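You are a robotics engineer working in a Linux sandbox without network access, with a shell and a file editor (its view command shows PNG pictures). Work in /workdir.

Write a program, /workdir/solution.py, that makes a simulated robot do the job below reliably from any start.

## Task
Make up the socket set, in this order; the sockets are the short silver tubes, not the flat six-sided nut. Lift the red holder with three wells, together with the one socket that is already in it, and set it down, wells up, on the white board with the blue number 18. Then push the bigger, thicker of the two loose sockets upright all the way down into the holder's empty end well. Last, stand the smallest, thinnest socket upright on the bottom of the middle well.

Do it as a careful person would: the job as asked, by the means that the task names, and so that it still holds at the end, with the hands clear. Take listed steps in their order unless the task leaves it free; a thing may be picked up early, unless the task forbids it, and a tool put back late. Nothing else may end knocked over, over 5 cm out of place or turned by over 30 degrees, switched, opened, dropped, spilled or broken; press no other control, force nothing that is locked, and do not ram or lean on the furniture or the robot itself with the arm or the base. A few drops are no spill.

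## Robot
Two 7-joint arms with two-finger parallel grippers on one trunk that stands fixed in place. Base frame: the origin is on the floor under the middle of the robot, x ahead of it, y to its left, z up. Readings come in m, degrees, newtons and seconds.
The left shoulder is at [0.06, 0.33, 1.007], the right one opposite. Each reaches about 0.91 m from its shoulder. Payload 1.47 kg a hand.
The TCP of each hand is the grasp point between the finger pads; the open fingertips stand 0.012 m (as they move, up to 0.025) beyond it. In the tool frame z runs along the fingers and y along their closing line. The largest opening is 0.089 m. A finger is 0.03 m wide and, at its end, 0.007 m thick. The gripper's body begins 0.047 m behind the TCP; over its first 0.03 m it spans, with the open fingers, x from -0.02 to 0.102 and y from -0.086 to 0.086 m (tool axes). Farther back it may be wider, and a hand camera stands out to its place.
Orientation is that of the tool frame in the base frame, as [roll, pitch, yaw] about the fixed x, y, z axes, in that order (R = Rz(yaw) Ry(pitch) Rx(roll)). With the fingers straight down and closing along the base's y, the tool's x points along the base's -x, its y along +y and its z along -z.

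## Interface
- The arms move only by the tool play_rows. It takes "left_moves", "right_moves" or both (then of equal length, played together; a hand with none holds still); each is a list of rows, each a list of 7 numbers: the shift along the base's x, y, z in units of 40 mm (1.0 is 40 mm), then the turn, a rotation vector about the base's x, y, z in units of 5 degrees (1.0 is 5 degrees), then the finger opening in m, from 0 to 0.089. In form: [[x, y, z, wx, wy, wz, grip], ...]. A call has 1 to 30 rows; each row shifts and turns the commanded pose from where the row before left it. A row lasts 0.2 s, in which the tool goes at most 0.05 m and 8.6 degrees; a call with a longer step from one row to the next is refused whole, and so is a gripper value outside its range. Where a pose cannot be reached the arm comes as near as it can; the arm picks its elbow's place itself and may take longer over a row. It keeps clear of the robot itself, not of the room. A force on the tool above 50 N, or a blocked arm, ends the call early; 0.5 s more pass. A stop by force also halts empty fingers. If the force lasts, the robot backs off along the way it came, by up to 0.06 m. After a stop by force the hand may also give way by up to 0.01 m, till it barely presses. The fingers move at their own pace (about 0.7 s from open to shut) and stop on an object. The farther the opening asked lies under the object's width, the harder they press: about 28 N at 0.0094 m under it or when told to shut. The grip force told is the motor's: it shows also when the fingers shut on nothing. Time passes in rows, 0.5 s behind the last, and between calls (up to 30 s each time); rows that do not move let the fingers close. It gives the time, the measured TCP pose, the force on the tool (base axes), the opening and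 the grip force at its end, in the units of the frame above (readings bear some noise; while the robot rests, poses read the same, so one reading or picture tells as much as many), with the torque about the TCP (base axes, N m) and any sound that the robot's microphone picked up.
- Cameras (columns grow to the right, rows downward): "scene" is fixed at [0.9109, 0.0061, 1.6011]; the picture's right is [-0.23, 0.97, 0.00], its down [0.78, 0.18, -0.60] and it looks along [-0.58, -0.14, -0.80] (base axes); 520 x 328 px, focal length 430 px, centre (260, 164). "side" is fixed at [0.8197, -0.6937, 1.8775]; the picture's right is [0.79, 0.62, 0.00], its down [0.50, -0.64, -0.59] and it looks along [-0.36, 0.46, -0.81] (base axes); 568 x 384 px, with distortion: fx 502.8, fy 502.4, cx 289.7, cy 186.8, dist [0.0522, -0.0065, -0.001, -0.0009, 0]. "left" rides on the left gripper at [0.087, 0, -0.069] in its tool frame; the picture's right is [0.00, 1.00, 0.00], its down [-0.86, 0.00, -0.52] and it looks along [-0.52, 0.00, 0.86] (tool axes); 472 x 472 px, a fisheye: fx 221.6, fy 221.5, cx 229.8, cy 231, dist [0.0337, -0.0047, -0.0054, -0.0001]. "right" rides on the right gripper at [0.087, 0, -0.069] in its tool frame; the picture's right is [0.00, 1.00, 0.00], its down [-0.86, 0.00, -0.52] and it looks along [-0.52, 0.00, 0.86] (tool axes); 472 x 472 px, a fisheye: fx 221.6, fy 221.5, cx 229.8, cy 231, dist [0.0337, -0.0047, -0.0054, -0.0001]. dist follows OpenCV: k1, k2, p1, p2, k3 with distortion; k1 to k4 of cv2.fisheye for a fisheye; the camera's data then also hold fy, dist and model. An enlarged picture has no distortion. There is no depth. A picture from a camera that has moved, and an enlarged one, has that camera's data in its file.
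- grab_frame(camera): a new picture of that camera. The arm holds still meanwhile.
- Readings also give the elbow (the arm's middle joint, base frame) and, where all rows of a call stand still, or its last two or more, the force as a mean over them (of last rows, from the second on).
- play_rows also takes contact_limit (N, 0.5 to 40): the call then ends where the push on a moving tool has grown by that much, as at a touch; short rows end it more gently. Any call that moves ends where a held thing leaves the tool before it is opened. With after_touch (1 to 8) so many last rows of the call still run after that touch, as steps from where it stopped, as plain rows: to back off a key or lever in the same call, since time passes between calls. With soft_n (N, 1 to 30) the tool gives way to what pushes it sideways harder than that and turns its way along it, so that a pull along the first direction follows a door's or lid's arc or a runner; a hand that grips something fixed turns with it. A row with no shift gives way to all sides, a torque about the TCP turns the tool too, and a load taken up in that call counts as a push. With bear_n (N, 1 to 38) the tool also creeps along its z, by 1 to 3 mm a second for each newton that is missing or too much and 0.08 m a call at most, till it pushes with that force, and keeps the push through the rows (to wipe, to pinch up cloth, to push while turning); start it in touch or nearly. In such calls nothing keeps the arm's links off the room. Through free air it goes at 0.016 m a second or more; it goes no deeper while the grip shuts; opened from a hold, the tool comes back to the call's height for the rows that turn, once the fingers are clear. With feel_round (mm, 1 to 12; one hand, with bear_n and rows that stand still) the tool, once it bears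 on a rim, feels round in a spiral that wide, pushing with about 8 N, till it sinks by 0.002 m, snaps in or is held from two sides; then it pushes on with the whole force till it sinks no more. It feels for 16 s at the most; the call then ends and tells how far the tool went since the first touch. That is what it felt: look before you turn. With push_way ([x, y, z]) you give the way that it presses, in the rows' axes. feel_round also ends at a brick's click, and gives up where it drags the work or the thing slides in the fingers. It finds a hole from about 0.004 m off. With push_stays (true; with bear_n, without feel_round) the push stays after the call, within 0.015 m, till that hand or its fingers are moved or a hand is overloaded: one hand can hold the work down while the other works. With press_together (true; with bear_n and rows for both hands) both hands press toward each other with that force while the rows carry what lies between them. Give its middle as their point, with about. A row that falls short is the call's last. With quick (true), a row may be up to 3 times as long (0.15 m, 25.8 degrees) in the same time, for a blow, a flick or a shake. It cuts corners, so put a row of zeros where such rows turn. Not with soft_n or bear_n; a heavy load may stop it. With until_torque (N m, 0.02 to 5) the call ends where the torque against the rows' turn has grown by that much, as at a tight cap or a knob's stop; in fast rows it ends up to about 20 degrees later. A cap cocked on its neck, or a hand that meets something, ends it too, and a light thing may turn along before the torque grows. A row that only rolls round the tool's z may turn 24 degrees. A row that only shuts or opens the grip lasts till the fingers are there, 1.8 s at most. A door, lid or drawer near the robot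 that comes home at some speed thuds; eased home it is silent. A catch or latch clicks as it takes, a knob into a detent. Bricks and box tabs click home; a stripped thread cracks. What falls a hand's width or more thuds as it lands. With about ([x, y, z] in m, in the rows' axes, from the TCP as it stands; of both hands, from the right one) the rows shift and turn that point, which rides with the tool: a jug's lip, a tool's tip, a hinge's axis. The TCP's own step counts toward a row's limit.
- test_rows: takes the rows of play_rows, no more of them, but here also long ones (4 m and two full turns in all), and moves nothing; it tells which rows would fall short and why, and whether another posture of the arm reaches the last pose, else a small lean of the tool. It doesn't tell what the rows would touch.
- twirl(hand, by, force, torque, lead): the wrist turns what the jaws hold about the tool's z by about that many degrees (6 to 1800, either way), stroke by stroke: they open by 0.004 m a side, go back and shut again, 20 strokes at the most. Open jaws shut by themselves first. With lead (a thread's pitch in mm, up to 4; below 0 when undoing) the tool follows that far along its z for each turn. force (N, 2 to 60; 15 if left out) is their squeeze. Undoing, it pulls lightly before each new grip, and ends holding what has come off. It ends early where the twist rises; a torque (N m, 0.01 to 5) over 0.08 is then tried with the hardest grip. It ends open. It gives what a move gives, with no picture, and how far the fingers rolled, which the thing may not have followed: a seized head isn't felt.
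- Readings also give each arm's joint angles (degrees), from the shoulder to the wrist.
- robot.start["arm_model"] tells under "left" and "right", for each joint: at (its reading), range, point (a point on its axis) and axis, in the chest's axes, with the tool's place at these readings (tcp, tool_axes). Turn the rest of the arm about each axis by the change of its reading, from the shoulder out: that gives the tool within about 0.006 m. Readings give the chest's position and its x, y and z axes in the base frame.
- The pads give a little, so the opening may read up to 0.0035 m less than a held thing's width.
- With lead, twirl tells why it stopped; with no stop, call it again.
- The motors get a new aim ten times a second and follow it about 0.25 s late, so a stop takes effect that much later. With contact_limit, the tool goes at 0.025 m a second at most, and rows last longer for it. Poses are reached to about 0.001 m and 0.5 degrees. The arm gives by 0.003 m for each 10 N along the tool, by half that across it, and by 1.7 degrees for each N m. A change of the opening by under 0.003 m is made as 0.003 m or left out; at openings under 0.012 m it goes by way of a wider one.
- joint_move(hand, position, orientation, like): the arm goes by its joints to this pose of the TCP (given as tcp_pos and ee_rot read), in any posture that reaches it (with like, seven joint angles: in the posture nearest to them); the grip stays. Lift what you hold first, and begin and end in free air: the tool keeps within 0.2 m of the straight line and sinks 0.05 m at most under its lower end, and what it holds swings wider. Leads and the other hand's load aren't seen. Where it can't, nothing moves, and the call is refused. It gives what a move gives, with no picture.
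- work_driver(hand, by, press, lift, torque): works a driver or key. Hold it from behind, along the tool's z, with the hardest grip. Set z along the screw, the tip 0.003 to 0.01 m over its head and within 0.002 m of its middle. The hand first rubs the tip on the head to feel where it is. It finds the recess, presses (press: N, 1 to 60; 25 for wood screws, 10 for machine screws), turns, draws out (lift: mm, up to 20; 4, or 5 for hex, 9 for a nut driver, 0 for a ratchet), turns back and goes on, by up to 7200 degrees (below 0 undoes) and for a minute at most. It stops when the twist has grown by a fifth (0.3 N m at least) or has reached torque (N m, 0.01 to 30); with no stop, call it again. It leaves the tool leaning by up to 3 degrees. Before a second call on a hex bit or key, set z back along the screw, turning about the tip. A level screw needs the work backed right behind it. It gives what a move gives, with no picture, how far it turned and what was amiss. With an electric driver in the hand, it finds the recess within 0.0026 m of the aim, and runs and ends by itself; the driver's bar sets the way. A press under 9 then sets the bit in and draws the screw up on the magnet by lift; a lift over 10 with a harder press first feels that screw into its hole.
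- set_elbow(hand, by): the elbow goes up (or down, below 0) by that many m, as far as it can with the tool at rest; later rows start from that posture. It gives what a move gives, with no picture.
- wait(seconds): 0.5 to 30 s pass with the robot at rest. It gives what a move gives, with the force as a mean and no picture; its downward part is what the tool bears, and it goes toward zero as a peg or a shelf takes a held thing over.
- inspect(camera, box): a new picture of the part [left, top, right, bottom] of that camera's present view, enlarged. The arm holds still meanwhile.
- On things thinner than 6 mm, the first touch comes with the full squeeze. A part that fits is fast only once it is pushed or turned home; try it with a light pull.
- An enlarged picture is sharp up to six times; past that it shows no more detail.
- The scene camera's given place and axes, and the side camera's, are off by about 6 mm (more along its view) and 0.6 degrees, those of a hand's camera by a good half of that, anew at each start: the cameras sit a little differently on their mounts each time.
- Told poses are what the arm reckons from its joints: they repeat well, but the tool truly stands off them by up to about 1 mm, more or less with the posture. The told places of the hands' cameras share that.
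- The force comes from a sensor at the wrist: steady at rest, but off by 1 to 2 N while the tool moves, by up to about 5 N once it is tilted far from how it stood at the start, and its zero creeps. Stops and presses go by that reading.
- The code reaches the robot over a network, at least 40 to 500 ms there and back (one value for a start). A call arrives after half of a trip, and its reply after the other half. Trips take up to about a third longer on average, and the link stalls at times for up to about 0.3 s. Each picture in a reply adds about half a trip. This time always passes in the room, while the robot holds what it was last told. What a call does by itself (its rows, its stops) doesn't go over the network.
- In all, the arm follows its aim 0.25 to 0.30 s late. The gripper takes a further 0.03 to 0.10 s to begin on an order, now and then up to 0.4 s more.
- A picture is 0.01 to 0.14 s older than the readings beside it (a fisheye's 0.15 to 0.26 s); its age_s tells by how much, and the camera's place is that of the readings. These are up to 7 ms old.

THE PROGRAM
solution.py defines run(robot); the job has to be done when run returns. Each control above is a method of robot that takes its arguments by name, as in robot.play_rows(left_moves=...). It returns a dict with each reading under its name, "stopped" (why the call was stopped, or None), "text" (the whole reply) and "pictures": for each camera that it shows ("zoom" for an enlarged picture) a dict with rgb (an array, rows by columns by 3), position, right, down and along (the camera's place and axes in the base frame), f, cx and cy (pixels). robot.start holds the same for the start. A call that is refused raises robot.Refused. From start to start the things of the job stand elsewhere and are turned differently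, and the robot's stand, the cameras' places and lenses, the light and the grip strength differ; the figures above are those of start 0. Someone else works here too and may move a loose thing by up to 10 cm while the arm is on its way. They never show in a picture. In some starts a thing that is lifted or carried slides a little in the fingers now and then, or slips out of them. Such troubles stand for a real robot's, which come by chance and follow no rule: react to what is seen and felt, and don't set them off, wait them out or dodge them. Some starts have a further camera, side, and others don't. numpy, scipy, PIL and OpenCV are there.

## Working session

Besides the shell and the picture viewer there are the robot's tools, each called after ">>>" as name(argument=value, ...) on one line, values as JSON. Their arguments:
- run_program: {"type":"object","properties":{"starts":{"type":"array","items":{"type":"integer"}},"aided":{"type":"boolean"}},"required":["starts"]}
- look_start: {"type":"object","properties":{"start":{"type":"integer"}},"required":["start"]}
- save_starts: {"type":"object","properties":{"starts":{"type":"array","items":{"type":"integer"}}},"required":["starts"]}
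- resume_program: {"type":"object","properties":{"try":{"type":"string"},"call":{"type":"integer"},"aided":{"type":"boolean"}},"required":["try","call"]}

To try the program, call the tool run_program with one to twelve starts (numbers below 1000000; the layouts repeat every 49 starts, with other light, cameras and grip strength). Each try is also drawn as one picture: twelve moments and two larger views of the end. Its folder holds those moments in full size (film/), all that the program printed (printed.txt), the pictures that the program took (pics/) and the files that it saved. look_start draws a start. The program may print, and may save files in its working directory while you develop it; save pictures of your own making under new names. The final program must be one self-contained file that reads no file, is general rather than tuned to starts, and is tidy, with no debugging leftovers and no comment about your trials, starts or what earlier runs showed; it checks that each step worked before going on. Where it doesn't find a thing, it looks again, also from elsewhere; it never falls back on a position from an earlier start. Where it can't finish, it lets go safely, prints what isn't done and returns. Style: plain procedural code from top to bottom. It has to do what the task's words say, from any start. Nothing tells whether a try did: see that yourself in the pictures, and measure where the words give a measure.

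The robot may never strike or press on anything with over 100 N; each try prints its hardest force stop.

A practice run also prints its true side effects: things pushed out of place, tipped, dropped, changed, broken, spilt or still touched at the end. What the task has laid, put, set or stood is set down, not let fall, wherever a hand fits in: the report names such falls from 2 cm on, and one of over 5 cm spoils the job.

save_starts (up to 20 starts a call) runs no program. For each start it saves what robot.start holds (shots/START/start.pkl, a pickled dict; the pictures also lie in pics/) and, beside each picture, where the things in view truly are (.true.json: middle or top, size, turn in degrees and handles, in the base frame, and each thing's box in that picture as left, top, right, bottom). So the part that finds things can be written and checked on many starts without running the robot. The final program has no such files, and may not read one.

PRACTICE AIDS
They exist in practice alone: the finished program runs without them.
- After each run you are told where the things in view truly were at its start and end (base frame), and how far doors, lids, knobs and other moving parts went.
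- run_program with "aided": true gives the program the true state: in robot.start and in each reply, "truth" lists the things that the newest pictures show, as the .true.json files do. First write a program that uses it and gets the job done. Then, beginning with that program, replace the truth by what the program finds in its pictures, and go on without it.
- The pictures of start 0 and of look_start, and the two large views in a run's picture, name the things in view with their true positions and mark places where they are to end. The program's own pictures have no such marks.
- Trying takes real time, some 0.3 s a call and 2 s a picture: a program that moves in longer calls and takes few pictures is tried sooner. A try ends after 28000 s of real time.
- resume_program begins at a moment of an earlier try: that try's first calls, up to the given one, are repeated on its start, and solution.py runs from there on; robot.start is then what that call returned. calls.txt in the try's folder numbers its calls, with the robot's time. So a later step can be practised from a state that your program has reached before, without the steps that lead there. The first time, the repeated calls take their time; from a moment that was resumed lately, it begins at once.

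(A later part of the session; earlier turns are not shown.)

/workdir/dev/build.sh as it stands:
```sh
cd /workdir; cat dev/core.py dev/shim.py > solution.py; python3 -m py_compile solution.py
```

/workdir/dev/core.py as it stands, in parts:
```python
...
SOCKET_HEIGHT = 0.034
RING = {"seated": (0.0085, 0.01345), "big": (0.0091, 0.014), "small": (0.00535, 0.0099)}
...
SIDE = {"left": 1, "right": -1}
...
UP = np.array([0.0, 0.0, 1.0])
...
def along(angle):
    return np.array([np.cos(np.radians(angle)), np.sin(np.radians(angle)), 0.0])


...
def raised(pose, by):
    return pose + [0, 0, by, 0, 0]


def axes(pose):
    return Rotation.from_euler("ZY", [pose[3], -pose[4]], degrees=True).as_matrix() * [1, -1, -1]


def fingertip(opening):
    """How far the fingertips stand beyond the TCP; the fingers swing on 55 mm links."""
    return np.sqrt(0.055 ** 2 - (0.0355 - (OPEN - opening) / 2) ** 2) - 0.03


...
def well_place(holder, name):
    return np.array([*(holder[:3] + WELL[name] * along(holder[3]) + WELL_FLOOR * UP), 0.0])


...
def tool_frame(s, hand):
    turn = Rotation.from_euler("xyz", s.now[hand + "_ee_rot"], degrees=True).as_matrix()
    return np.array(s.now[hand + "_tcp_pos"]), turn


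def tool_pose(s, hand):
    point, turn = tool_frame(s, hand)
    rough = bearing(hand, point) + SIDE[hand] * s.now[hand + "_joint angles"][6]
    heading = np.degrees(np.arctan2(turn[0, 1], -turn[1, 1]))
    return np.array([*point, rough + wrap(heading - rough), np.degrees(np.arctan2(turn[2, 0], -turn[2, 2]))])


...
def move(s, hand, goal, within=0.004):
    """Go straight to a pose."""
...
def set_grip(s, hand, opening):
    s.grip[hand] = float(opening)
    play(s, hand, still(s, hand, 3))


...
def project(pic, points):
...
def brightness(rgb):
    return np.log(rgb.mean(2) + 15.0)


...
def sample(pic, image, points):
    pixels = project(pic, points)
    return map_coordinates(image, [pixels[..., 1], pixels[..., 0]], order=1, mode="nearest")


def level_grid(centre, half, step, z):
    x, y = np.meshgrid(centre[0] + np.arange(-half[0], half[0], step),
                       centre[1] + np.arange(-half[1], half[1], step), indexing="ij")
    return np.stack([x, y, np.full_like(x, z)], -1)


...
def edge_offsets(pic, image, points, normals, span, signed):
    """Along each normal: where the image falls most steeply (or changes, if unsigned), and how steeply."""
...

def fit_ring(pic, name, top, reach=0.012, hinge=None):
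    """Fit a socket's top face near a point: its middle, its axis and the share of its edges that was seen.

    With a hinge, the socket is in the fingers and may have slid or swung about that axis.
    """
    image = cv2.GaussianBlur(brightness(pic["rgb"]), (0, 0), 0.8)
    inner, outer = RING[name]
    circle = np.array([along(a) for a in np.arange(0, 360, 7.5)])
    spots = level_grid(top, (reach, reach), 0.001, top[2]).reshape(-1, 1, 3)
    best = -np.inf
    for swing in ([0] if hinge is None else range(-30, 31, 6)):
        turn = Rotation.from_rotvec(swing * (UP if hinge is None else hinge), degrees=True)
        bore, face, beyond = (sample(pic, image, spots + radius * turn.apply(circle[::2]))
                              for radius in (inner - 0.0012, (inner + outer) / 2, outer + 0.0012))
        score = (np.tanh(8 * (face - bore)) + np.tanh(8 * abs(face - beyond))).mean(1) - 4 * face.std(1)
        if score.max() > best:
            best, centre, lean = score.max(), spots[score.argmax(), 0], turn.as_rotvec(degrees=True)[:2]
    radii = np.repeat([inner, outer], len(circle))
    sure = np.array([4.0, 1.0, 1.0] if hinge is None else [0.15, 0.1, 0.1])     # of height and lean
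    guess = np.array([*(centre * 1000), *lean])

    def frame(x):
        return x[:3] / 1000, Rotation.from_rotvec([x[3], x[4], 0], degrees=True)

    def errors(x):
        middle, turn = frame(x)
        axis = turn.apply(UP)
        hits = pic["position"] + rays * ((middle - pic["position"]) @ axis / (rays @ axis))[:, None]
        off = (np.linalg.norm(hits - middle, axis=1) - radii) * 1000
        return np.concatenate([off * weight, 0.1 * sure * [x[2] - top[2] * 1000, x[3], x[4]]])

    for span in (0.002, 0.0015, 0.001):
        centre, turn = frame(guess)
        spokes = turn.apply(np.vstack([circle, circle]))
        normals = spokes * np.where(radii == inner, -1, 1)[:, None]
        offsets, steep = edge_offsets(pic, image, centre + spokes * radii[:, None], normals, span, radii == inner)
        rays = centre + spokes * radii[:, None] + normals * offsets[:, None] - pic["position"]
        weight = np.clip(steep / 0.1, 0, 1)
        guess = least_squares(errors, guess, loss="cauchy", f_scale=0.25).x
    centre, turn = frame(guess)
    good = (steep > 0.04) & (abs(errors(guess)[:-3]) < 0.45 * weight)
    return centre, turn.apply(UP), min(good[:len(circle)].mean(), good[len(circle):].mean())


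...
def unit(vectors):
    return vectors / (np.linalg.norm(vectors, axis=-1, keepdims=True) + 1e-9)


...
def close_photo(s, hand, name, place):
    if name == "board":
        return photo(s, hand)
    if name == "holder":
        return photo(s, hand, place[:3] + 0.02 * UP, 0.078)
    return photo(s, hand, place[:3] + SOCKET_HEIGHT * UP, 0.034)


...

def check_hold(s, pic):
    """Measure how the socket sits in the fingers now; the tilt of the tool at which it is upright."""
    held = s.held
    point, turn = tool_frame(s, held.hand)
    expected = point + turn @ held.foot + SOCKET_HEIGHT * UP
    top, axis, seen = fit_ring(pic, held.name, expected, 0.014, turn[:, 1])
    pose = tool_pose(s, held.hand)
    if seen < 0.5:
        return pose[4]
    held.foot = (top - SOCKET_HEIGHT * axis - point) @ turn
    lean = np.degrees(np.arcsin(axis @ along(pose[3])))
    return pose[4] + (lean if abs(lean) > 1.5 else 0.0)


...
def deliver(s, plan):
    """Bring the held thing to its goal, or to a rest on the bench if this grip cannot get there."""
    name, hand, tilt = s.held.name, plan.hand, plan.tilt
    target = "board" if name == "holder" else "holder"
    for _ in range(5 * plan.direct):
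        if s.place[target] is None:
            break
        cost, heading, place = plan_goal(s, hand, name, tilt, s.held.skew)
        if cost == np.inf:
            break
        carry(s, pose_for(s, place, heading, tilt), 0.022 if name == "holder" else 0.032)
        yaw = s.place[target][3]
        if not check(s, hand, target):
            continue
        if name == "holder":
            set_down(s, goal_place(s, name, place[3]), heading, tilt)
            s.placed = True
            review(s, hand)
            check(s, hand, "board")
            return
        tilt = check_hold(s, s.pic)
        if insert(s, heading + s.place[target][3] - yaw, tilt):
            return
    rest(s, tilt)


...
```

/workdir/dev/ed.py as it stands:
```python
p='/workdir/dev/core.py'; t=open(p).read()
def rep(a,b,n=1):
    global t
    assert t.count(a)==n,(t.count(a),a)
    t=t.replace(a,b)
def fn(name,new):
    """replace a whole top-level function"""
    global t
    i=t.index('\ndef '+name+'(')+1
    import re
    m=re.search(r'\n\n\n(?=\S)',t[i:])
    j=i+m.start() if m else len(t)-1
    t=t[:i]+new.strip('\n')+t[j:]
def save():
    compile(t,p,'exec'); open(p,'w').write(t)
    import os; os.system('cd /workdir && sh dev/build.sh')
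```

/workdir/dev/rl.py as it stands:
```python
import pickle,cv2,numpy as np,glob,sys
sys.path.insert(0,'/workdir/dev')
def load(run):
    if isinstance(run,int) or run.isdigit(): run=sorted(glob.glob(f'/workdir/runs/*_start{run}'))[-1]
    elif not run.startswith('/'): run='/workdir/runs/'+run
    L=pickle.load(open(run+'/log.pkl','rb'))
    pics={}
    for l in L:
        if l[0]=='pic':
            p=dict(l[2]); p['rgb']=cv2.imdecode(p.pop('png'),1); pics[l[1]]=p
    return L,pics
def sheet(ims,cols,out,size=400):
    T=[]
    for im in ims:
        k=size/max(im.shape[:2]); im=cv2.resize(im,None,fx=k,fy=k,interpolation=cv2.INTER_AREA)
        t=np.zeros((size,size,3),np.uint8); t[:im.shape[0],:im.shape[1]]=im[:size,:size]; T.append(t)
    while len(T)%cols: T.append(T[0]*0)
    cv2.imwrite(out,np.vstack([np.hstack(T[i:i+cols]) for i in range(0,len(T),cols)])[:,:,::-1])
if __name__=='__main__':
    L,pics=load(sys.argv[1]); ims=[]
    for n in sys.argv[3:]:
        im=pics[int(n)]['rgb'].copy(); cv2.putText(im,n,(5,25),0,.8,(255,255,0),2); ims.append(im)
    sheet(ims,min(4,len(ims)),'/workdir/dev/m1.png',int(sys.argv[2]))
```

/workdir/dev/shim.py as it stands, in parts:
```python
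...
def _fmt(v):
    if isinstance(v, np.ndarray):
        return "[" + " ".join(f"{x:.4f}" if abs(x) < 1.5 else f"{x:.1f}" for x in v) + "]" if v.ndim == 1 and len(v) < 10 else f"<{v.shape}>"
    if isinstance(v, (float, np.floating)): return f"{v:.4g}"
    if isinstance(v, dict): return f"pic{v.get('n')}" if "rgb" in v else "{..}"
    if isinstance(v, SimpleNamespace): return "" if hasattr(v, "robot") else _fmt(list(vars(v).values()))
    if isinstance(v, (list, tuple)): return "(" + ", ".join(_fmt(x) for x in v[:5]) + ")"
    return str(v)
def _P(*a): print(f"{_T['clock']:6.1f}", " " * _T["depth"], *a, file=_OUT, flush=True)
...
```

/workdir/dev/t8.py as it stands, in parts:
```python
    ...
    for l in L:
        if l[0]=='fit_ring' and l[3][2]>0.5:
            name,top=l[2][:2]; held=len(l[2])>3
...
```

```bash
cd /workdir/dev; cat > e1.py <<'E'
from ed import *
fn('fit_ring','''
def fit_ring(pic, name, top, reach=0.012, hinge=None):
    """Fit a socket's top face near a point and at its height: its middle, its axis and the share of edge seen.

    With a hinge, the socket is in the fingers and may have swung about that axis.
    """
    image = cv2.GaussianBlur(brightness(pic["rgb"]), (0, 0), 0.8)
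    inner, outer = RING[name]
    circle = np.array([along(a) for a in np.arange(0, 360, 7.5)])
    spots = level_grid(top, (reach, reach), 0.001, top[2]).reshape(-1, 1, 3)
    best = -np.inf
    for swing in ([0] if hinge is None else range(-30, 31, 6)):
        turn = Rotation.from_rotvec(swing * (UP if hinge is None else hinge), degrees=True)
        bore, face, beyond = (sample(pic, image, spots + radius * turn.apply(circle[::2]))
                              for radius in (inner - 0.0012, (inner + outer) / 2, outer + 0.0012))
        score = (np.tanh(8 * (face - bore)) + np.tanh(8 * abs(face - beyond))).mean(1) - 4 * face.std(1)
        if score.max() > best:
            best = score.max()
            guess = np.array([*(spots[score.argmax(), 0, :2] * 1000), *turn.as_rotvec(degrees=True)[:2], 1.0])
    radii = np.repeat([inner, outer], len(circle))

    def frame(x):
        return np.array([*(x[:2] / 1000), top[2]]), Rotation.from_rotvec([x[2], x[3], 0], degrees=True), x[4]

    def errors(x):
        middle, turn, size = frame(x)
        axis = turn.apply(UP)
        hits = pic["position"] + rays * ((middle - pic["position"]) @ axis / (rays @ axis))[:, None]
        off = (np.linalg.norm(hits - middle, axis=1) / size - radii) * 1000
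        return np.concatenate([off * weight, x[2:4] * (0.1 if hinge is None else 0.01), [4 * (size - 1)]])

    for span in (0.002, 0.0015, 0.001):
        centre, turn, size = frame(guess)
        spokes = turn.apply(np.vstack([circle, circle]))
        edge = centre + spokes * size * radii[:, None]
        normals = spokes * np.where(radii == inner, -1, 1)[:, None]
        offsets, steep = edge_offsets(pic, image, edge, normals, span, radii == inner)
        rays = edge + normals * offsets[:, None] - pic["position"]
        weight = np.clip(steep / 0.1, 0, 1)
        guess = least_squares(errors, guess, loss="cauchy", f_scale=0.25).x
    centre, turn, size = frame(guess)
    good = (steep > 0.04) & (abs(errors(guess)[:-3]) < 0.45 * weight) & (abs(size - 1) < 0.13)
    return centre, turn.apply(UP), min(good[:len(circle)].mean(), good[len(circle):].mean())
''')
fn('check_hold','''
def check_hold(s):
    """See how far the socket has slid or swung in the fingers; the tilt of the tool at which it is upright."""
    held = s.held
    point, turn = tool_frame(s, held.hand)
    pose = tool_pose(s, held.hand)
    foot = point + turn @ held.foot
    upward = axes(pose) @ axes(np.append(pose[:4], held.tilt))[2]
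    pic = close_photo(s, held.hand, held.name, foot)
    top, axis, seen = fit_ring(pic, held.name, foot + SOCKET_HEIGHT * upward, 0.014, turn[:, 1])
    if seen > 0.55:
        pad = point + (fingertip(held.width) - 0.007) * turn[:, 2]
        pivot = foot + upward * ((pad - foot) @ upward)
        if np.degrees(np.arccos(axis @ upward)) > 5:
            held.tilt = pose[4] + np.degrees(np.arcsin(axis @ along(pose[3])))
            upward = axes(pose) @ axes(np.append(pose[:4], held.tilt))[2]
        sight = np.column_stack([upward, pic["position"] - top])
        height = np.linalg.lstsq(sight, top - pivot, rcond=None)[0][0]
        held.foot = (pivot + (height - SOCKET_HEIGHT) * upward - point) @ turn
    return held.tilt
''')
rep('''        point, turn = tool_frame(s, hand)
        tilt = check_hold(s, close_photo(s, hand, held.name, point + turn @ held.foot))
''','''        tilt = check_hold(s)
''')
rep("tilt = check_hold(s, s.pic)","tilt = check_hold(s)")
save()
E
python e1.py
cat > t9.py <<'E'
import glob,pickle,numpy as np,rl,core
np.set_printoptions(precision=1,suppress=True,linewidth=200)
for run in sorted(glob.glob('/workdir/runs/01[02]_start*')):
    try: L,pics=rl.load(run)
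    except Exception: continue
    out=[]
    for l in L:
        if l[0]=='fit_ring':
            r=core.fit_ring(pics[l[1]],*l[2]); o=l[3]
            d=(r[0]-o[0])[:2]*1000
            if (r[2]>.55)!=(o[2]>.55) or len(l[2])>3: out.append(f"{l[1]}{l[2][0][:2]}{'H'*(len(l[2])>3)} {o[2]:.2f}>{r[2]:.2f} d{(r[0]-l[2][1])[:2]*1000} lean{np.degrees(np.arccos(r[1][2])):.1f}")
    print(run[-10:],'; '.join(out))
E
python t9.py
```

```text
010_start2 164biH 0.42>0.42 d[-1.1  3.2] lean25.3; 195smH 0.90>0.90 d[-1.2 -0.2] lean0.4
010_start3 167biH 0.65>0.65 d[0.6 0.2] lean1.1; 173biH 0.42>0.48 d[-1.3  1.8] lean9.6; 179biH 0.44>0.44 d[-2.8  1.5] lean15.4; 186biH 0.58>0.60 d[-2.3  0.5] lean8.1; 192biH 0.56>0.56 d[0.8 1.2] lean7.6; 199biH 0.75>0.75 d[-0.4 -0.2] lean0.5; 238biH 0.50>0.50 d[ 0.7 -0.9] lean1.1; 246biH 0.25>0.23 d[-11.   14.2] lean51.6; 252biH 0.23>0.00 d[-12.1  13.1] lean47.9; 258biH 0.17>0.17 d[ 10.8 -15.3] lean58.4; 264biH 0.23>0.19 d[-13.1  13.9] lean43.8; 272biH 0.42>0.42 d[-12.  13.] lean12.6; 289biH 0.35>0.38 d[-2.  -3.1] lean31.5; 297biH 0.10>0.00 d[-13.4  11.8] lean27.5; 303biH 0.17>0.23 d[-9.1 14.2] lean54.4; 309biH 0.19>0.17 d[-14.8  11.5] lean54.3; 315biH 0.15>0.17 d[-9.2 14.2] lean54.7; 322biH 0.38>0.35 d[-11.8  12.2] lean22.3; 339biH 0.50>0.48 d[-1.4 -1.5] lean12.2; 347biH 0.48>0.00 d[-8.8 -4.4] lean4.4; 355biH 0.54>0.00 d[-8.4 -4.5] lean5.1; 364biH 0.12>0.12 d[-10.6  -6.3] lean26.7
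010_start6 
010_start7 
010_start8 103biH 0.92>0.92 d[-0.9  0.1] lean0.6
010_start9 104biH 0.42>0.35 d[-2.3  3.7] lean41.7; 131smH 0.85>0.85 d[-0.6 -1.1] lean2.3; 149smH 0.98>0.98 d[0.1 0.1] lean0.7
012_start0 102biH 0.90>0.90 d[1.2 0.2] lean0.5; 128smH 0.96>0.96 d[0.2 0.5] lean1.0
012_start6 170biH 0.50>0.46 d[ 1.5 -1.7] lean10.7; 176biH 0.58>0.60 d[-1.   1.1] lean10.3; 206smH 0.67>0.65 d[-0.1 -1.2] lean1.8
```

```bash
cd /workdir/dev; cat build.sh; cat >> shim.py <<'E'
_STATES = {}; PRESET = {}; LOAD = None; DROPS = []
_next = next_step
def next_step(s):
    global LOAD
    if LOAD:
        vars(s).update(_pk.load(open(f"/workdir/runs/{LOAD[0]}/states.pkl", "rb"))[LOAD[1]]); LOAD = None
    vars(s).update(PRESET); PRESET.clear()
    _STATES[s.robot.n] = _pk.loads(_pk.dumps({k: v for k, v in vars(s).items() if k not in ("robot", "now", "pic")}))
    _pk.dump(_STATES, open("states.pkl", "wb")); _P(f"STEP after call {s.robot.n}", sorted(s.inside))
    return _next(s)
_hold = check_hold
def check_hold(s):
    r = _hold(s); p, t = tool_frame(s, s.held.hand)
    _P("   held middle", _fmt(p + t @ s.held.foot + 0.017 * UP))
    return r
_carry = carry
def carry(s, goal, above):
    for d in DROPS:
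        if d[0] == s.held.name:
            DROPS.remove(d); h = s.held.hand; here = tool_pose(s, h)
            if d[1] == "goal": _carry(s, goal, above); here = tool_pose(s, h)
            move(s, h, here + [0, 0, d[2], 0, 0]); move(s, h, here + [d[3], d[4], d[2], 0, d[5]])
            set_grip(s, h, s.held.width + 0.03); move(s, h, raised(tool_pose(s, h), 0.04)); set_grip(s, h, 0.0); _P("INJECTED DROP")
            raise RuntimeError("injected drop")
    return _carry(s, goal, above)
E
cat > build.sh <<'E'
cd /workdir; cat dev/core.py dev/shim.py dev/preset.py > solution.py
E
echo 'PRESET.update(placed=True)' > preset.py; sh build.sh; grep -n "" ../runs/010_start6/calls.txt | sed -n 168,173p | cut -c1-150
```

```text
cd /workdir; cat dev/core.py dev/shim.py > solution.py; python3 -m py_compile solution.py
168:168 341.9 s play_rows
169:169 343.5 s play_rows
170:170 344.9 s play_rows
171:171 346.4 s play_rows
172:172 349.6 s play_rows
173:173 353.1 s play_rows
```

>>> resume_program(try="010_start6", call=171, aided=true)

```text
start 6: the program ran to its end; ended at 564 s after 124 calls; force stops 0; side effects: none; picture: runs/013_start6/film.png
truly, at the start (base frame, m): socket holder middle [0.622, 0.159, 0.788], turned 57.0 degrees; number board middle [0.497, -0.172, 0.786], turned -167.0 degrees; socket middle [0.608, -0.024, 0.797], turned 26.0 degrees; near socket well top [0.655, 0.137, 0.783], turned 57.0 degrees; socket middle [0.661, 0.082, 0.797], turned -108.0 degrees; middle socket well top [0.622, 0.159, 0.783], turned 57.0 degrees; socket middle [0.589, 0.181, 0.8], turned 57.0 degrees; old spark plug middle [0.76, 0.015, 0.829], turned -90.0 degrees; nut middle [0.66, -0.13, 0.786], turned -90.0 degrees; cylinder head middle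 [0.76, -0.03, 0.799], turned -90.0 degrees; new spark plug middle [0.76, -0.075, 0.829], turned -90.0 degrees; crane pump lever middle [0.64, 0.413, 0.635], turned to -0.0 degrees (shut 0.0, open 40.0)
truly, at the end (base frame, m): socket holder middle [0.504, -0.171, 0.8], turned 45.0 degrees; number board middle [0.497, -0.172, 0.786], turned -167.0 degrees; socket middle [0.607, -0.07, 0.793], turned -1.0 degrees; near socket well top [0.532, -0.2, 0.795], turned 45.0 degrees; socket middle [0.661, 0.082, 0.797], turned -108.0 degrees; middle socket well top [0.504, -0.171, 0.795], turned 45.0 degrees; battery tester contact arm middle [0.93, -0.206, 0.9], turned to 100.0 degrees (shut 0.0, open 100.0); torch battery middle [0.74, -0.21, 0.81], turned -90.0 degrees; torch battery middle [0.74, -0.27, 0.81], turned -90.0 degrees; battery tester test button middle [0.867, -0.29, 0.811], slid to -0.0 (shut 0.0, open 0.005); new spark plug middle [0.76, -0.075, 0.829], turned -90.0 degrees; battery tester middle [0.9, -0.25, 0.826], turned -90.0 degrees; bolt middle [0.687, -0.308, 0.787], turned 160.0 degrees; nut middle [0.66, -0.13, 0.786], turned -90.0 degrees; cylinder head middle [0.76, -0.03, 0.799], turned -90.0 degrees; bolt middle [0.687, -0.353, 0.787], turned 160.0 degrees
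truly, parts that move: crane pump lever turns from 0 (shut) to 40 (open) degrees: -0 at the start, -0 to -0 on the way, -0 at the end; battery tester contact arm turns from 0 (shut) to 100 (open) degrees: 100 at the start, 100 to 100 on the way, 100 at the end; crane boom slides from 0 (shut) to 90 (open) mm: -0 at the start, -0 to -0 on the way, -0 at the end; battery tester test button slides from 0 (shut) to 5 (open) mm: -0 at the start, -0 to -0 on the way, -0 at the end
CRASH
```

```bash
cd /workdir; grep -v "fit_ring\|fit_block" runs/013_start6/out.txt | cut -c1-250 | tail -50
```

```text
   0.0  STEP after call 0 ['seated']
   0.0  > survey()
 359.4      truth ('socket holder', 0.04) ([0.504, -0.171, 0.8], 45.0, 0)
 359.4      truth ('number board', 0.2) ([0.497, -0.172, 0.786], -167.0, 0)
 359.4      truth ('socket', 0.026) ([0.607, -0.07, 0.793], -1.0, 90)
 359.4      truth ('socket', 0.018) ([0.661, 0.082, 0.797], -108.0, 0)
 359.4      truth ('socket', 0.025) ([0.475, -0.143, 0.812], 45.0, 0)
 377.4   > calibrate(left, (pic5, pic7, pic9, pic11, pic13))
 377.4    = locate(holder, (pic5, pic7, pic9, pic11, pic13), [0.6200 -0.0800], (0.42, 0.5)) -> None 
 404.8   mount [0.0307 1.1973 9.6 0.1766 0.0070 0.0722]
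 438.0   > calibrate(right, (pic5, pic7, pic9, pic11, pic13))
 438.0    = locate(holder, (pic5, pic7, pic9, pic11, pic13), [0.6200 -0.0800], (0.42, 0.5)) -> [0.5020 -0.1700 0.7800 316.0] 
 464.0   mount [1.4021 1.6 8.2 0.1745 -0.1119 0.2860]
 464.0   = locate(board, (pic5, pic7, pic9, pic11, pic13), [0.6200 -0.0800], (0.42, 0.5), <(67063, 3)>) -> [0.5020 -0.1700 0.7800 12.0] [2.5s]
 464.0   = locate(holder, (pic5, pic7, pic9, pic11, pic13), [0.6200 -0.0800], (0.42, 0.5), <(67063, 3)>) -> [0.5080 -0.1720 0.7920 320.0] [1.6s]
 464.0   = locate(big, (pic5, pic7, pic9, pic11, pic13), [0.6200 -0.0800], (0.42, 0.5), <(67063, 3)>) -> None [10.1s]
 464.0   = locate(small, (pic5, pic7, pic9, pic11, pic13), [0.6200 -0.0800], (0.42, 0.5), <(67063, 3)>) -> [0.9140 -0.2040 0.7800 0.0000] [9.9s]
 464.0   = find_bumps(<(67063, 3)>) -> ((44, [0.6608 0.0808 0.8010]), (44, [0.7429 -0.2129 0.8255]), (43.5, [0.7448 -0.2747 0.8255]), (18.5, [0.8810 -0.2237 0.8080]), (15, [0.7178 -0.1047 0.7975])) 
 464.0  places {'board': '[0.5020 -0.1700 0.7800 12.0]', 'holder': '[0.5080 -0.1720 0.7920 320.0]', 'big': 'None', 'small': '[0.9140 -0.2040 0.7800 0.0000]', 'seated': 'None'}
 464.0  STEP after call 68 ['seated']
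 464.0  > survey()
 563.9   = locate(big, (pic75, pic77, pic79, pic81, pic83), [0.6200 -0.0800], (0.42, 0.5), <(63628, 3)>) -> None [10.2s]
 563.9   = find_bumps(<(63628, 3)>) -> ((45, [0.7463 -0.2118 0.8255]), (43.5, [0.7442 -0.2745 0.8255]), (41, [0.6618 0.0794 0.8010]), (21.5, [0.8835 -0.2236 0.8080]), (15, [0.8743 -0.2841 0.7975])) 
 563.9  places {'board': '[0.5020 -0.1700 0.7800 12.0]', 'holder': '[0.5080 -0.1720 0.7920 320.0]', 'big': 'None', 'small': '[0.9140 -0.2040 0.7800 0.0000]', 'seated': 'None'}
 563.9  > retrieve(big)
 563.9  Traceback (most recent call last):
  File "solution.py", line 1415, in run
    try: _run(_Robot(robot))
         ~~~~^^^^^^^^^^^^^^^
  File "solution.py", line 1346, in run
    done = next_step(s)
  File "solution.py", line 1427, in next_step
    return _next(s)
  File "solution.py", line 1324, in next_step
    retrieve(s, name)
    ~~~~~~~~^^^^^^^^^
  File "solution.py", line 1374, in g
    try: r = f(*a, **k)
             ~^^^^^^^^^
  File "solution.py", line 1230, in retrieve
    wells = [well_place(s.place["holder"], well) + 0.015 * UP for well in WELL if well not in s.inside]
             ~~~~~~~~~~~~~~~~~~~~~~~~~~~~~~~~~~~~^~~~~~~~~~~~
ValueError: operands could not be broadcast together with shapes (4,) (3,) 
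```

```bash
cd /workdir/dev; cat > e1.py <<'E'
from ed import *
rep('''well_place(s.place["holder"], well) + 0.015 * UP for well''','''well_place(s.place["holder"], well)[:3] + 0.015 * UP for well''')
save()
E
python e1.py
cat >> shim.py <<'E'
def OLD(run, **k):
    v = [l for l in _pk.load(open(f"/workdir/runs/{run}/log.pkl", "rb")) if l[0] == "survey"][0]
    PRESET.update(mount=v[3], calibrated=set(SIDE), fixtures=cKDTree(v[1][:, :2]), surveys=1, **k)
E
echo 'OLD("010_start6", placed=True)' > preset.py; sh build.sh
```

```text
(no output)
```

>>> resume_program(try="010_start6", call=171, aided=true)

```text
start 6: the program ran to its end; ended at 1368 s after 602 calls; force stops 0; side effects: none; picture: runs/014_start6/film.png
truly, at the start (base frame, m): socket holder middle [0.622, 0.159, 0.788], turned 57.0 degrees; number board middle [0.497, -0.172, 0.786], turned -167.0 degrees; socket middle [0.608, -0.024, 0.797], turned 26.0 degrees; near socket well top [0.655, 0.137, 0.783], turned 57.0 degrees; socket middle [0.661, 0.082, 0.797], turned -108.0 degrees; middle socket well top [0.622, 0.159, 0.783], turned 57.0 degrees; socket middle [0.589, 0.181, 0.8], turned 57.0 degrees; old spark plug middle [0.76, 0.015, 0.829], turned -90.0 degrees; nut middle [0.66, -0.13, 0.786], turned -90.0 degrees; cylinder head middle [0.76, -0.03, 0.799], turned -90.0 degrees; new spark plug middle [0.76, -0.075, 0.829], turned -90.0 degrees; crane pump lever middle [0.64, 0.413, 0.635], turned to -0.0 degrees (shut 0.0, open 40.0)
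truly, at the end (base frame, m): socket holder middle [0.505, -0.173, 0.8], turned 44.0 degrees; number board middle [0.496, -0.172, 0.786], turned -167.0 degrees; socket middle [0.459, -0.034, 0.793], turned 44.0 degrees; near socket well top [0.533, -0.202, 0.795], turned 44.0 degrees; socket middle [0.661, 0.082, 0.797], turned -108.0 degrees; middle socket well top [0.505, -0.173, 0.795], turned 44.0 degrees; socket middle [0.476, -0.143, 0.812], turned 44.0 degrees; nut middle [0.66, -0.13, 0.786], turned -90.0 degrees; bolt middle [0.687, -0.308, 0.787], turned 160.0 degrees; torch battery middle [0.74, -0.21, 0.81], turned -90.0 degrees; torch battery middle [0.74, -0.27, 0.81], turned -90.0 degrees; bolt middle [0.687, -0.353, 0.787], turned 160.0 degrees; new spark plug middle [0.76, -0.075, 0.829], turned -90.0 degrees; cylinder head middle [0.76, -0.03, 0.799], turned -90.0 degrees; old spark plug middle [0.76, 0.015, 0.829], turned -90.0 degrees; battery tester test button middle [0.867, -0.29, 0.811], slid to -0.0 (shut 0.0, open 0.005)
truly, parts that move: crane pump lever turns from 0 (shut) to 40 (open) degrees: -0 at the start, -0 to -0 on the way, -0 at the end; battery tester contact arm turns from 0 (shut) to 100 (open) degrees: 100 at the start, 100 to 100 on the way, 100 at the end; crane boom slides from 0 (shut) to 90 (open) mm: -0 at the start, -0 to -0 on the way, -0 at the end; battery tester test button slides from 0 (shut) to 5 (open) mm: -0 at the start, -0 to -0 on the way, -0 at the end
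Trouble: the fingers missed the big
Trouble: the fingers missed the big
Trouble: stopped in row 10 (right hand): the held thing left the tool; the comm
Trouble: the fingers missed the big
Trouble: the fingers missed the big
Not done.
```

```bash
cd /workdir; cat > dev/lo.sh <<'E'
#!/bin/sh
# lo.sh [run] [from-regex] [n]: filtered log
r=${1:-$(ls -d /workdir/runs/0* | tail -1)}; case $r in /*) ;; *_*) r=/workdir/runs/$r;; *) r=$(ls -d /workdir/runs/*_start$r | tail -1);; esac
grep -v "fit_ring\|fit_block\|hollowness\|= locate\|> review\|< review\|> carry\|> take\|> deliver" $r/out.txt | sed -n "/${2:-.}/,\$p" | sed 's/stopped in row \([0-9]*\) ([a-z]* hand): the force on the tool changed.*/touch/; s/(pic[0-9, pic]*)/pics/; s/  */ /g' | cut -c1-200 | head -${3:-70}
E
chmod +x dev/lo.sh; dev/lo.sh
```

```text
 0.0 STEP after call 0 ['seated']
 0.0 > survey()
 359.4 truth ('socket holder', 0.04) ([0.504, -0.171, 0.8], 45.0, 0)
 359.4 truth ('number board', 0.2) ([0.497, -0.172, 0.786], -167.0, 0)
 359.4 truth ('socket', 0.026) ([0.607, -0.07, 0.793], -1.0, 90)
 359.4 truth ('socket', 0.018) ([0.661, 0.082, 0.797], -108.0, 0)
 359.4 truth ('socket', 0.025) ([0.475, -0.143, 0.812], 45.0, 0)
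 410.0 = find_bumps(<(113143, 3)>) -> ((40.5, [0.6061 -0.0679 0.8010]), (15, [0.4833 -0.1963 0.8010]), (12, [0.5067 -0.1296 0.7975]), (10, [0.5646 -0.1931 0.7993]), (9, [0.4435 -0.1365 0.8010])) 
 410.0 places {'board': '[0.4980 -0.1700 0.7800 12.0]', 'holder': '[0.5040 -0.1700 0.7920 316.0]', 'big': 'None', 'small': '[0.6620 0.0830 0.7800 0.0000]', 'seated': 'None'}
 410.0 STEP after call 51 ['seated']
 410.0 > survey()
 505.6 = find_bumps(<(110585, 3)>) -> ((42.5, [0.6061 -0.0679 0.8010]), (26, [0.8047 0.0699 0.7975]), (16.5, [0.4712 -0.1809 0.8010]), (13.5, [0.5069 -0.2152 0.8045]), (12, [0.4643 0.2730 0.7975])) 
 505.6 places {'board': '[0.4980 -0.1700 0.7800 12.0]', 'holder': '[0.5040 -0.1700 0.7920 316.0]', 'big': 'None', 'small': '[0.6620 0.0830 0.7800 0.0000]', 'seated': 'None'}
 505.6 > retrieve(big)
 505.6 > look_around([0.6061 -0.0679 0.7950])
 540.8 < look_around -> pics 
 540.8 = fit_tube(pics, big, [0.6061 -0.0679 0.7950]) -> (0.3505, [0.6079 -0.0702 0.7924], [-0.0560 -0.9979 0.0336]) [1.4s]
 540.8 > look_around([0.8047 0.0699 0.7915])
 559.7 < look_around -> pics 
 559.7 = fit_tube(pics, big, [0.8047 0.0699 0.7915]) -> (0.1894, [0.7989 0.0615 0.7767], [0.9995 -0.0112 0.0305]) 
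 559.7 > look_around([0.4712 -0.1809 0.7950])
 578.9 < look_around -> pics 
 578.9 = fit_tube(pics, big, [0.4712 -0.1809 0.7950]) -> (0.2635, [0.4635 -0.1922 0.7922], [0.6235 0.7546 -0.2044]) 
 578.9 > look_around([0.5069 -0.2152 0.7985])
 587.4 < look_around -> pics 
 587.4 = fit_tube(pics, big, [0.5069 -0.2152 0.7985]) -> (0.2234, [0.5244 -0.1987 0.7993], [0.6854 -0.3027 0.6622]) 
 587.4 > look_around([0.5328 -0.1978 0.8100])
 596.0 < look_around -> pics 
 596.0 = fit_tube(pics, big, [0.5328 -0.1978 0.8100]) -> (0.353, [0.5301 -0.2012 0.7946], [-0.6427 -0.6852 0.3428]) 
 596.0 > look_around([0.5040 -0.1700 0.8100])
 604.7 < look_around -> pics 
 604.7 = fit_tube(pics, big, [0.5040 -0.1700 0.8100]) -> (0.3766, [0.5036 -0.1714 0.7949], [-0.7065 -0.7075 0.0152]) 
 604.7 > stand_up(big, [0.5036 -0.1714 0.7949], [-0.7065 -0.7075 0.0152])
 604.7 = plan_rest(left, big, 0, 0, [0.5036 -0.1714 0.7949]) -> (0.4389, -42.77, [0.4600 -0.0400 0.7800 -42.8]) 
 604.7 = plan_righting(big, [0.5036 -0.1714 0.7949], [-0.7065 -0.7075 0.0152]) -> (left, -44.96, 0, False, [0.5035 -0.1713 0.8358 -45.0 0.0000]) 
 626.2 #154 left 4 [0.5036, -0.1716, 0.8359] F [-0.3, -0.1, 0.6] w 0.0504 
 631.0 > recover()
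 634.3 STEP after call 159 ['seated']
 634.3 > survey()
 689.9 = find_bumps(<(107283, 3)>) -> ((40, [0.6061 -0.0679 0.8010]), (15, [0.5036 -0.1276 0.7975]), (12.5, [0.5108 -0.2186 0.8010]), (12, [0.7810 0.2990 0.8430]), (11, [0.4777 -0.1867 0.7975])) 
 689.9 places {'board': '[0.4980 -0.1700 0.7800 12.0]', 'holder': '[0.5040 -0.1700 0.7920 316.0]', 'big': 'None', 'small': '[0.6620 0.0830 0.7800 0.0000]', 'seated': 'None'}
 689.9 > retrieve(big)
 689.9 > look_around([0.6061 -0.0679 0.7950])
 721.0 < look_around -> pics 
 721.0 = fit_tube(pics, big, [0.6061 -0.0679 0.7950]) -> (0.3379, [0.6067 -0.0701 0.7910], [-0.0181 -0.9998 0.0104]) [1.2s]
 721.0 > look_around([0.5036 -0.1276 0.7915])
 730.1 < look_around -> pics 
 730.1 = fit_tube(pics, big, [0.5036 -0.1276 0.7915]) -> (0.1631, [0.4992 -0.1192 0.7881], [-0.7037 0.7096 0.0362]) [1.1s]
 730.1 > look_around([0.5108 -0.2186 0.7950])
 738.2 < look_around -> pics 
 738.2 = fit_tube(pics, big, [0.5108 -0.2186 0.7950]) -> (0.2779, [0.5275 -0.2018 0.7895], [0.6357 0.6921 -0.3420]) [1.1s]
 738.2 > look_around([0.5626 -0.1951 0.7950])
 746.9 < look_around -> pics 
 746.9 = fit_tube(pics, big, [0.5626 -0.1951 0.7950]) -> (0.2242, [0.5416 -0.2027 0.7986], [0.7628 -0.5442 -0.3494]) 
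 746.9 > look_around([0.5328 -0.1978 0.8100])
 755.6 < look_around -> pics 
 755.6 = fit_tube(pics, big, [0.5328 -0.1978 0.8100]) -> (0.3853, [0.5312 -0.1999 0.7943], [-0.7031 -0.7101 0.0373]) [1.0s]
 755.6 > stand_up(big, [0.5312 -0.1999 0.7943], [-0.7031 -0.7101 0.0373])
 755.6 = plan_rest(right, big, 2.138, 0, [0.5312 -0.1999 0.7943]) -> (0.5426, 5.29, [0.6000 -0.2800 0.7800 5.3]) 
 755.6 = plan_righting(big, [0.5312 -0.1999 0.7943], [-0.7031 -0.7101 0.0373]) -> (right, 45.28, 2.138, False, [0.5311 -0.2000 0.8352 45.3 0.0000]) 
 766.1 #244 right 4 [0.5306, -0.2001, 0.8357] F [0.3, 0.1, 0.7] w 0.0431 
 770.9 > recover()
 774.2 STEP after call 249 ['seated']
 774.2 > survey()
 839.5 = find_bumps(<(109656, 3)>) -> ((40, [0.6068 -0.0681 0.8010]), (14, [0.4963 -0.2062 0.8010]), (10.5, [0.5647 -0.1936 0.7975]), (8.5, [0.5052 -0.1286 0.7975])) 
 839.5 places {'board': '[0.4980 -0.1700 0.7800 12.0]', 'holder': '[0.5040 -0.1700 0.7920 316.0]', 'big': 'None', 'small': '[0.6620 0.0830 0.7800 0.0000]', 'seated': 'None'}
 839.5 > retrieve(big)
 839.5 > look_around([0.6068 -0.0681 0.7950])
 874.9 < look_around -> pics 
 874.9 = fit_tube(pics, big, [0.6068 -0.0681 0.7950]) -> (0.3743, [0.6076 -0.0702 0.7921], [-0.0337 -0.9992 0.0235]) [1.2s]
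```

```bash
cd /workdir; dev/lo.sh 014_start6 "^ *874.9 = fit_tube" 45; cd dev; python - <<'E'
import rl
L,p=rl.load('014_start6')
for l in L:
    if l[0]=='fit_tube': print(l[1],l[2][1].round(3),round(l[3][0],2))
E
```

```text
[105, 107, 109, 111] [ 0.606 -0.068  0.795] 0.35
[116, 118, 120] [0.805 0.07  0.792] 0.19
[125, 127, 129] [ 0.471 -0.181  0.795] 0.26
[131, 133, 135] [ 0.507 -0.215  0.798] 0.22
[137, 139, 141] [ 0.533 -0.198  0.81 ] 0.35
[143, 145, 147] [ 0.504 -0.17   0.81 ] 0.38
[210, 212, 214, 216] [ 0.606 -0.068  0.795] 0.34
[218, 220, 222] [ 0.504 -0.128  0.792] 0.16
[224, 226, 228] [ 0.511 -0.219  0.795] 0.28
[230, 232, 234] [ 0.563 -0.195  0.795] 0.22
[236, 238, 240] [ 0.533 -0.198  0.81 ] 0.39
[303, 305, 307, 309] [ 0.607 -0.068  0.795] 0.37
[390, 392, 394] [ 0.459 -0.032  0.798] 0.34
[396, 398, 400] [ 0.496 -0.121  0.792] 0.17
[402, 404, 406] [ 0.485 -0.197  0.798] 0.21
[408, 410, 412] [ 0.564 -0.192  0.792] 0.18
[414, 416, 418] [ 0.533 -0.198  0.81 ] 0.35
[420, 422, 424] [ 0.504 -0.17   0.81 ] 0.33
[478, 480, 482] [ 0.459 -0.033  0.798] 0.34
[484, 486, 488] [ 0.502 -0.127  0.792] 0.17
[490, 492, 494] [ 0.47  -0.179  0.792] 0.27
[496, 498, 500] [ 0.513 -0.221  0.795] 0.39
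[563, 565, 567] [ 0.46  -0.036  0.798] 0.32
[569, 571, 573] [ 0.457 -0.168  0.792] 0.27
[575, 577, 579] [ 0.51  -0.134  0.792] 0.16
[581, 583, 585] [ 0.497 -0.206  0.797] 0.18
[587, 589, 591] [ 0.533 -0.198  0.81 ] 0.37
```

```bash
cd /workdir/dev; cat > vt.py <<'E'
import rl,sys,cv2,numpy as np,core
from core import *
def overlay(p,name,c,a):
    im=p['rgb'].copy(); u=unit(np.cross(a,[.1,.2,1.])); v=np.cross(a,u); t=np.radians(np.arange(0,360,15))[:,None]
    for sg,col in((1,(0,255,0)),(-1,(255,0,255))):
        for q in project(p,c+sg*a*.017+RING[name][1]*(u*np.cos(t)+v*np.sin(t))): cv2.circle(im,tuple(int(x) for x in q),2,col,-1)
    cv2.putText(im,str(p['n']),(5,25),0,.8,(255,255,0),2); return im
if __name__=='__main__':
    L,P=rl.load(sys.argv[1]); ims=[]
    for l in L:
        if l[0]=='fit_tube' and str(l[1][0]) in sys.argv[2:]:
            row=[overlay(P[n],l[2][0],*l[3][1:]) for n in l[1]]
            ims+=row+[row[0]*0]*(4-len(row))
    rl.sheet(ims,4,'m1.png',330)
E
python vt.py 014_start6 105 390 143; grep -v "fit_ring\|fit_block\|hollow" ../runs/014_start6/out.txt | awk '$1>874 && $1<935' | cut -c1-220
```

```text
 874.9   < look_around -> (pic303, pic305, pic307, pic309) 
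 874.9   = fit_tube((pic303, pic305, pic307, pic309), big, [0.6068 -0.0681 0.7950]) -> (0.3743, [0.6076 -0.0702 0.7921], [-0.0337 -0.9992 0.0235]) [1.2s]
 874.9   > stand_up(big, [0.6076 -0.0702 0.7921], [-0.0337 -0.9992 0.0235])
 874.9    = plan_rest(right, big, -33.65, 0, [0.6076 -0.0702 0.7921]) -> (0.4348, 34.62, [0.4800 -0.0400 0.7800 34.6]) 
 874.9    = plan_righting(big, [0.6076 -0.0702 0.7921], [-0.0337 -0.9992 0.0235]) -> (right, 88.07, -33.65, False, [0.6070 -0.0856 0.8101 88.1 55.0]) 
 889.5    #313 right 4 [0.6071, -0.0856, 0.8101] F [1.0, 1.3, 2.1] w 0.0431  
 894.3    > deliver((right, 88.07, -33.65, False, [0.6070 -0.0856 0.8101 88.1 55.0]))
 894.3     > rest(-33.65)
 894.3      = plan_rest(right, big, -33.65, 0, [0.6071 -0.0852 0.8310 88.1 54.9]) -> (0.4463, 34.62, [0.4800 -0.0400 0.7800 34.6]) 
 894.3      > carry([0.4941 -0.0300 0.8128 34.6 -33.7], 0.025)
 904.1      > set_down([0.4800 -0.0400 0.7800 34.6], 34.62, -33.65)
 909.1       #321 right 4 [0.4942, -0.0304, 0.8143] F [0.0, 0.4, 1.1] w 0.0264 stopped in row 15 (right hand): the force on the tool changed by as much as was asked; the 
 913.8  STEP after call 324 ['seated']
 913.8  = plan_grasp(big) -> (right, 20, 0, True) 
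 913.8  > take(big, (right, 20, 0, True))
 920.4      truth ('socket holder', 0.04) ([0.503, -0.171, 0.8], 45.0, 0)
 920.4      truth ('number board', 0.2) ([0.496, -0.172, 0.786], -167.0, 0)
 920.4      truth ('socket', 0.026) ([0.481, -0.039, 0.797], -10.0, 0)
 920.4      truth ('socket', 0.025) ([0.474, -0.143, 0.812], 45.0, 0)
 926.9   #330 right 4 [0.4821, -0.0387, 0.8211] F [0.4, 0.0, 1.0] w 0.0451  
 930.0  < take -> True 
 930.0  > deliver((right, 20, 0, True))
 930.0   > carry([0.5333 -0.1983 0.8362 136.0 0.0000], 0.032)
 932.4    #334 right None [0.4938, -0.0779, 0.865] F [0.5, 0.2, 0.3] w 0.0 stopped in row 10 (right hand): the held thing left the tool; the commanded pose is now th 
 932.4  > recover()
```

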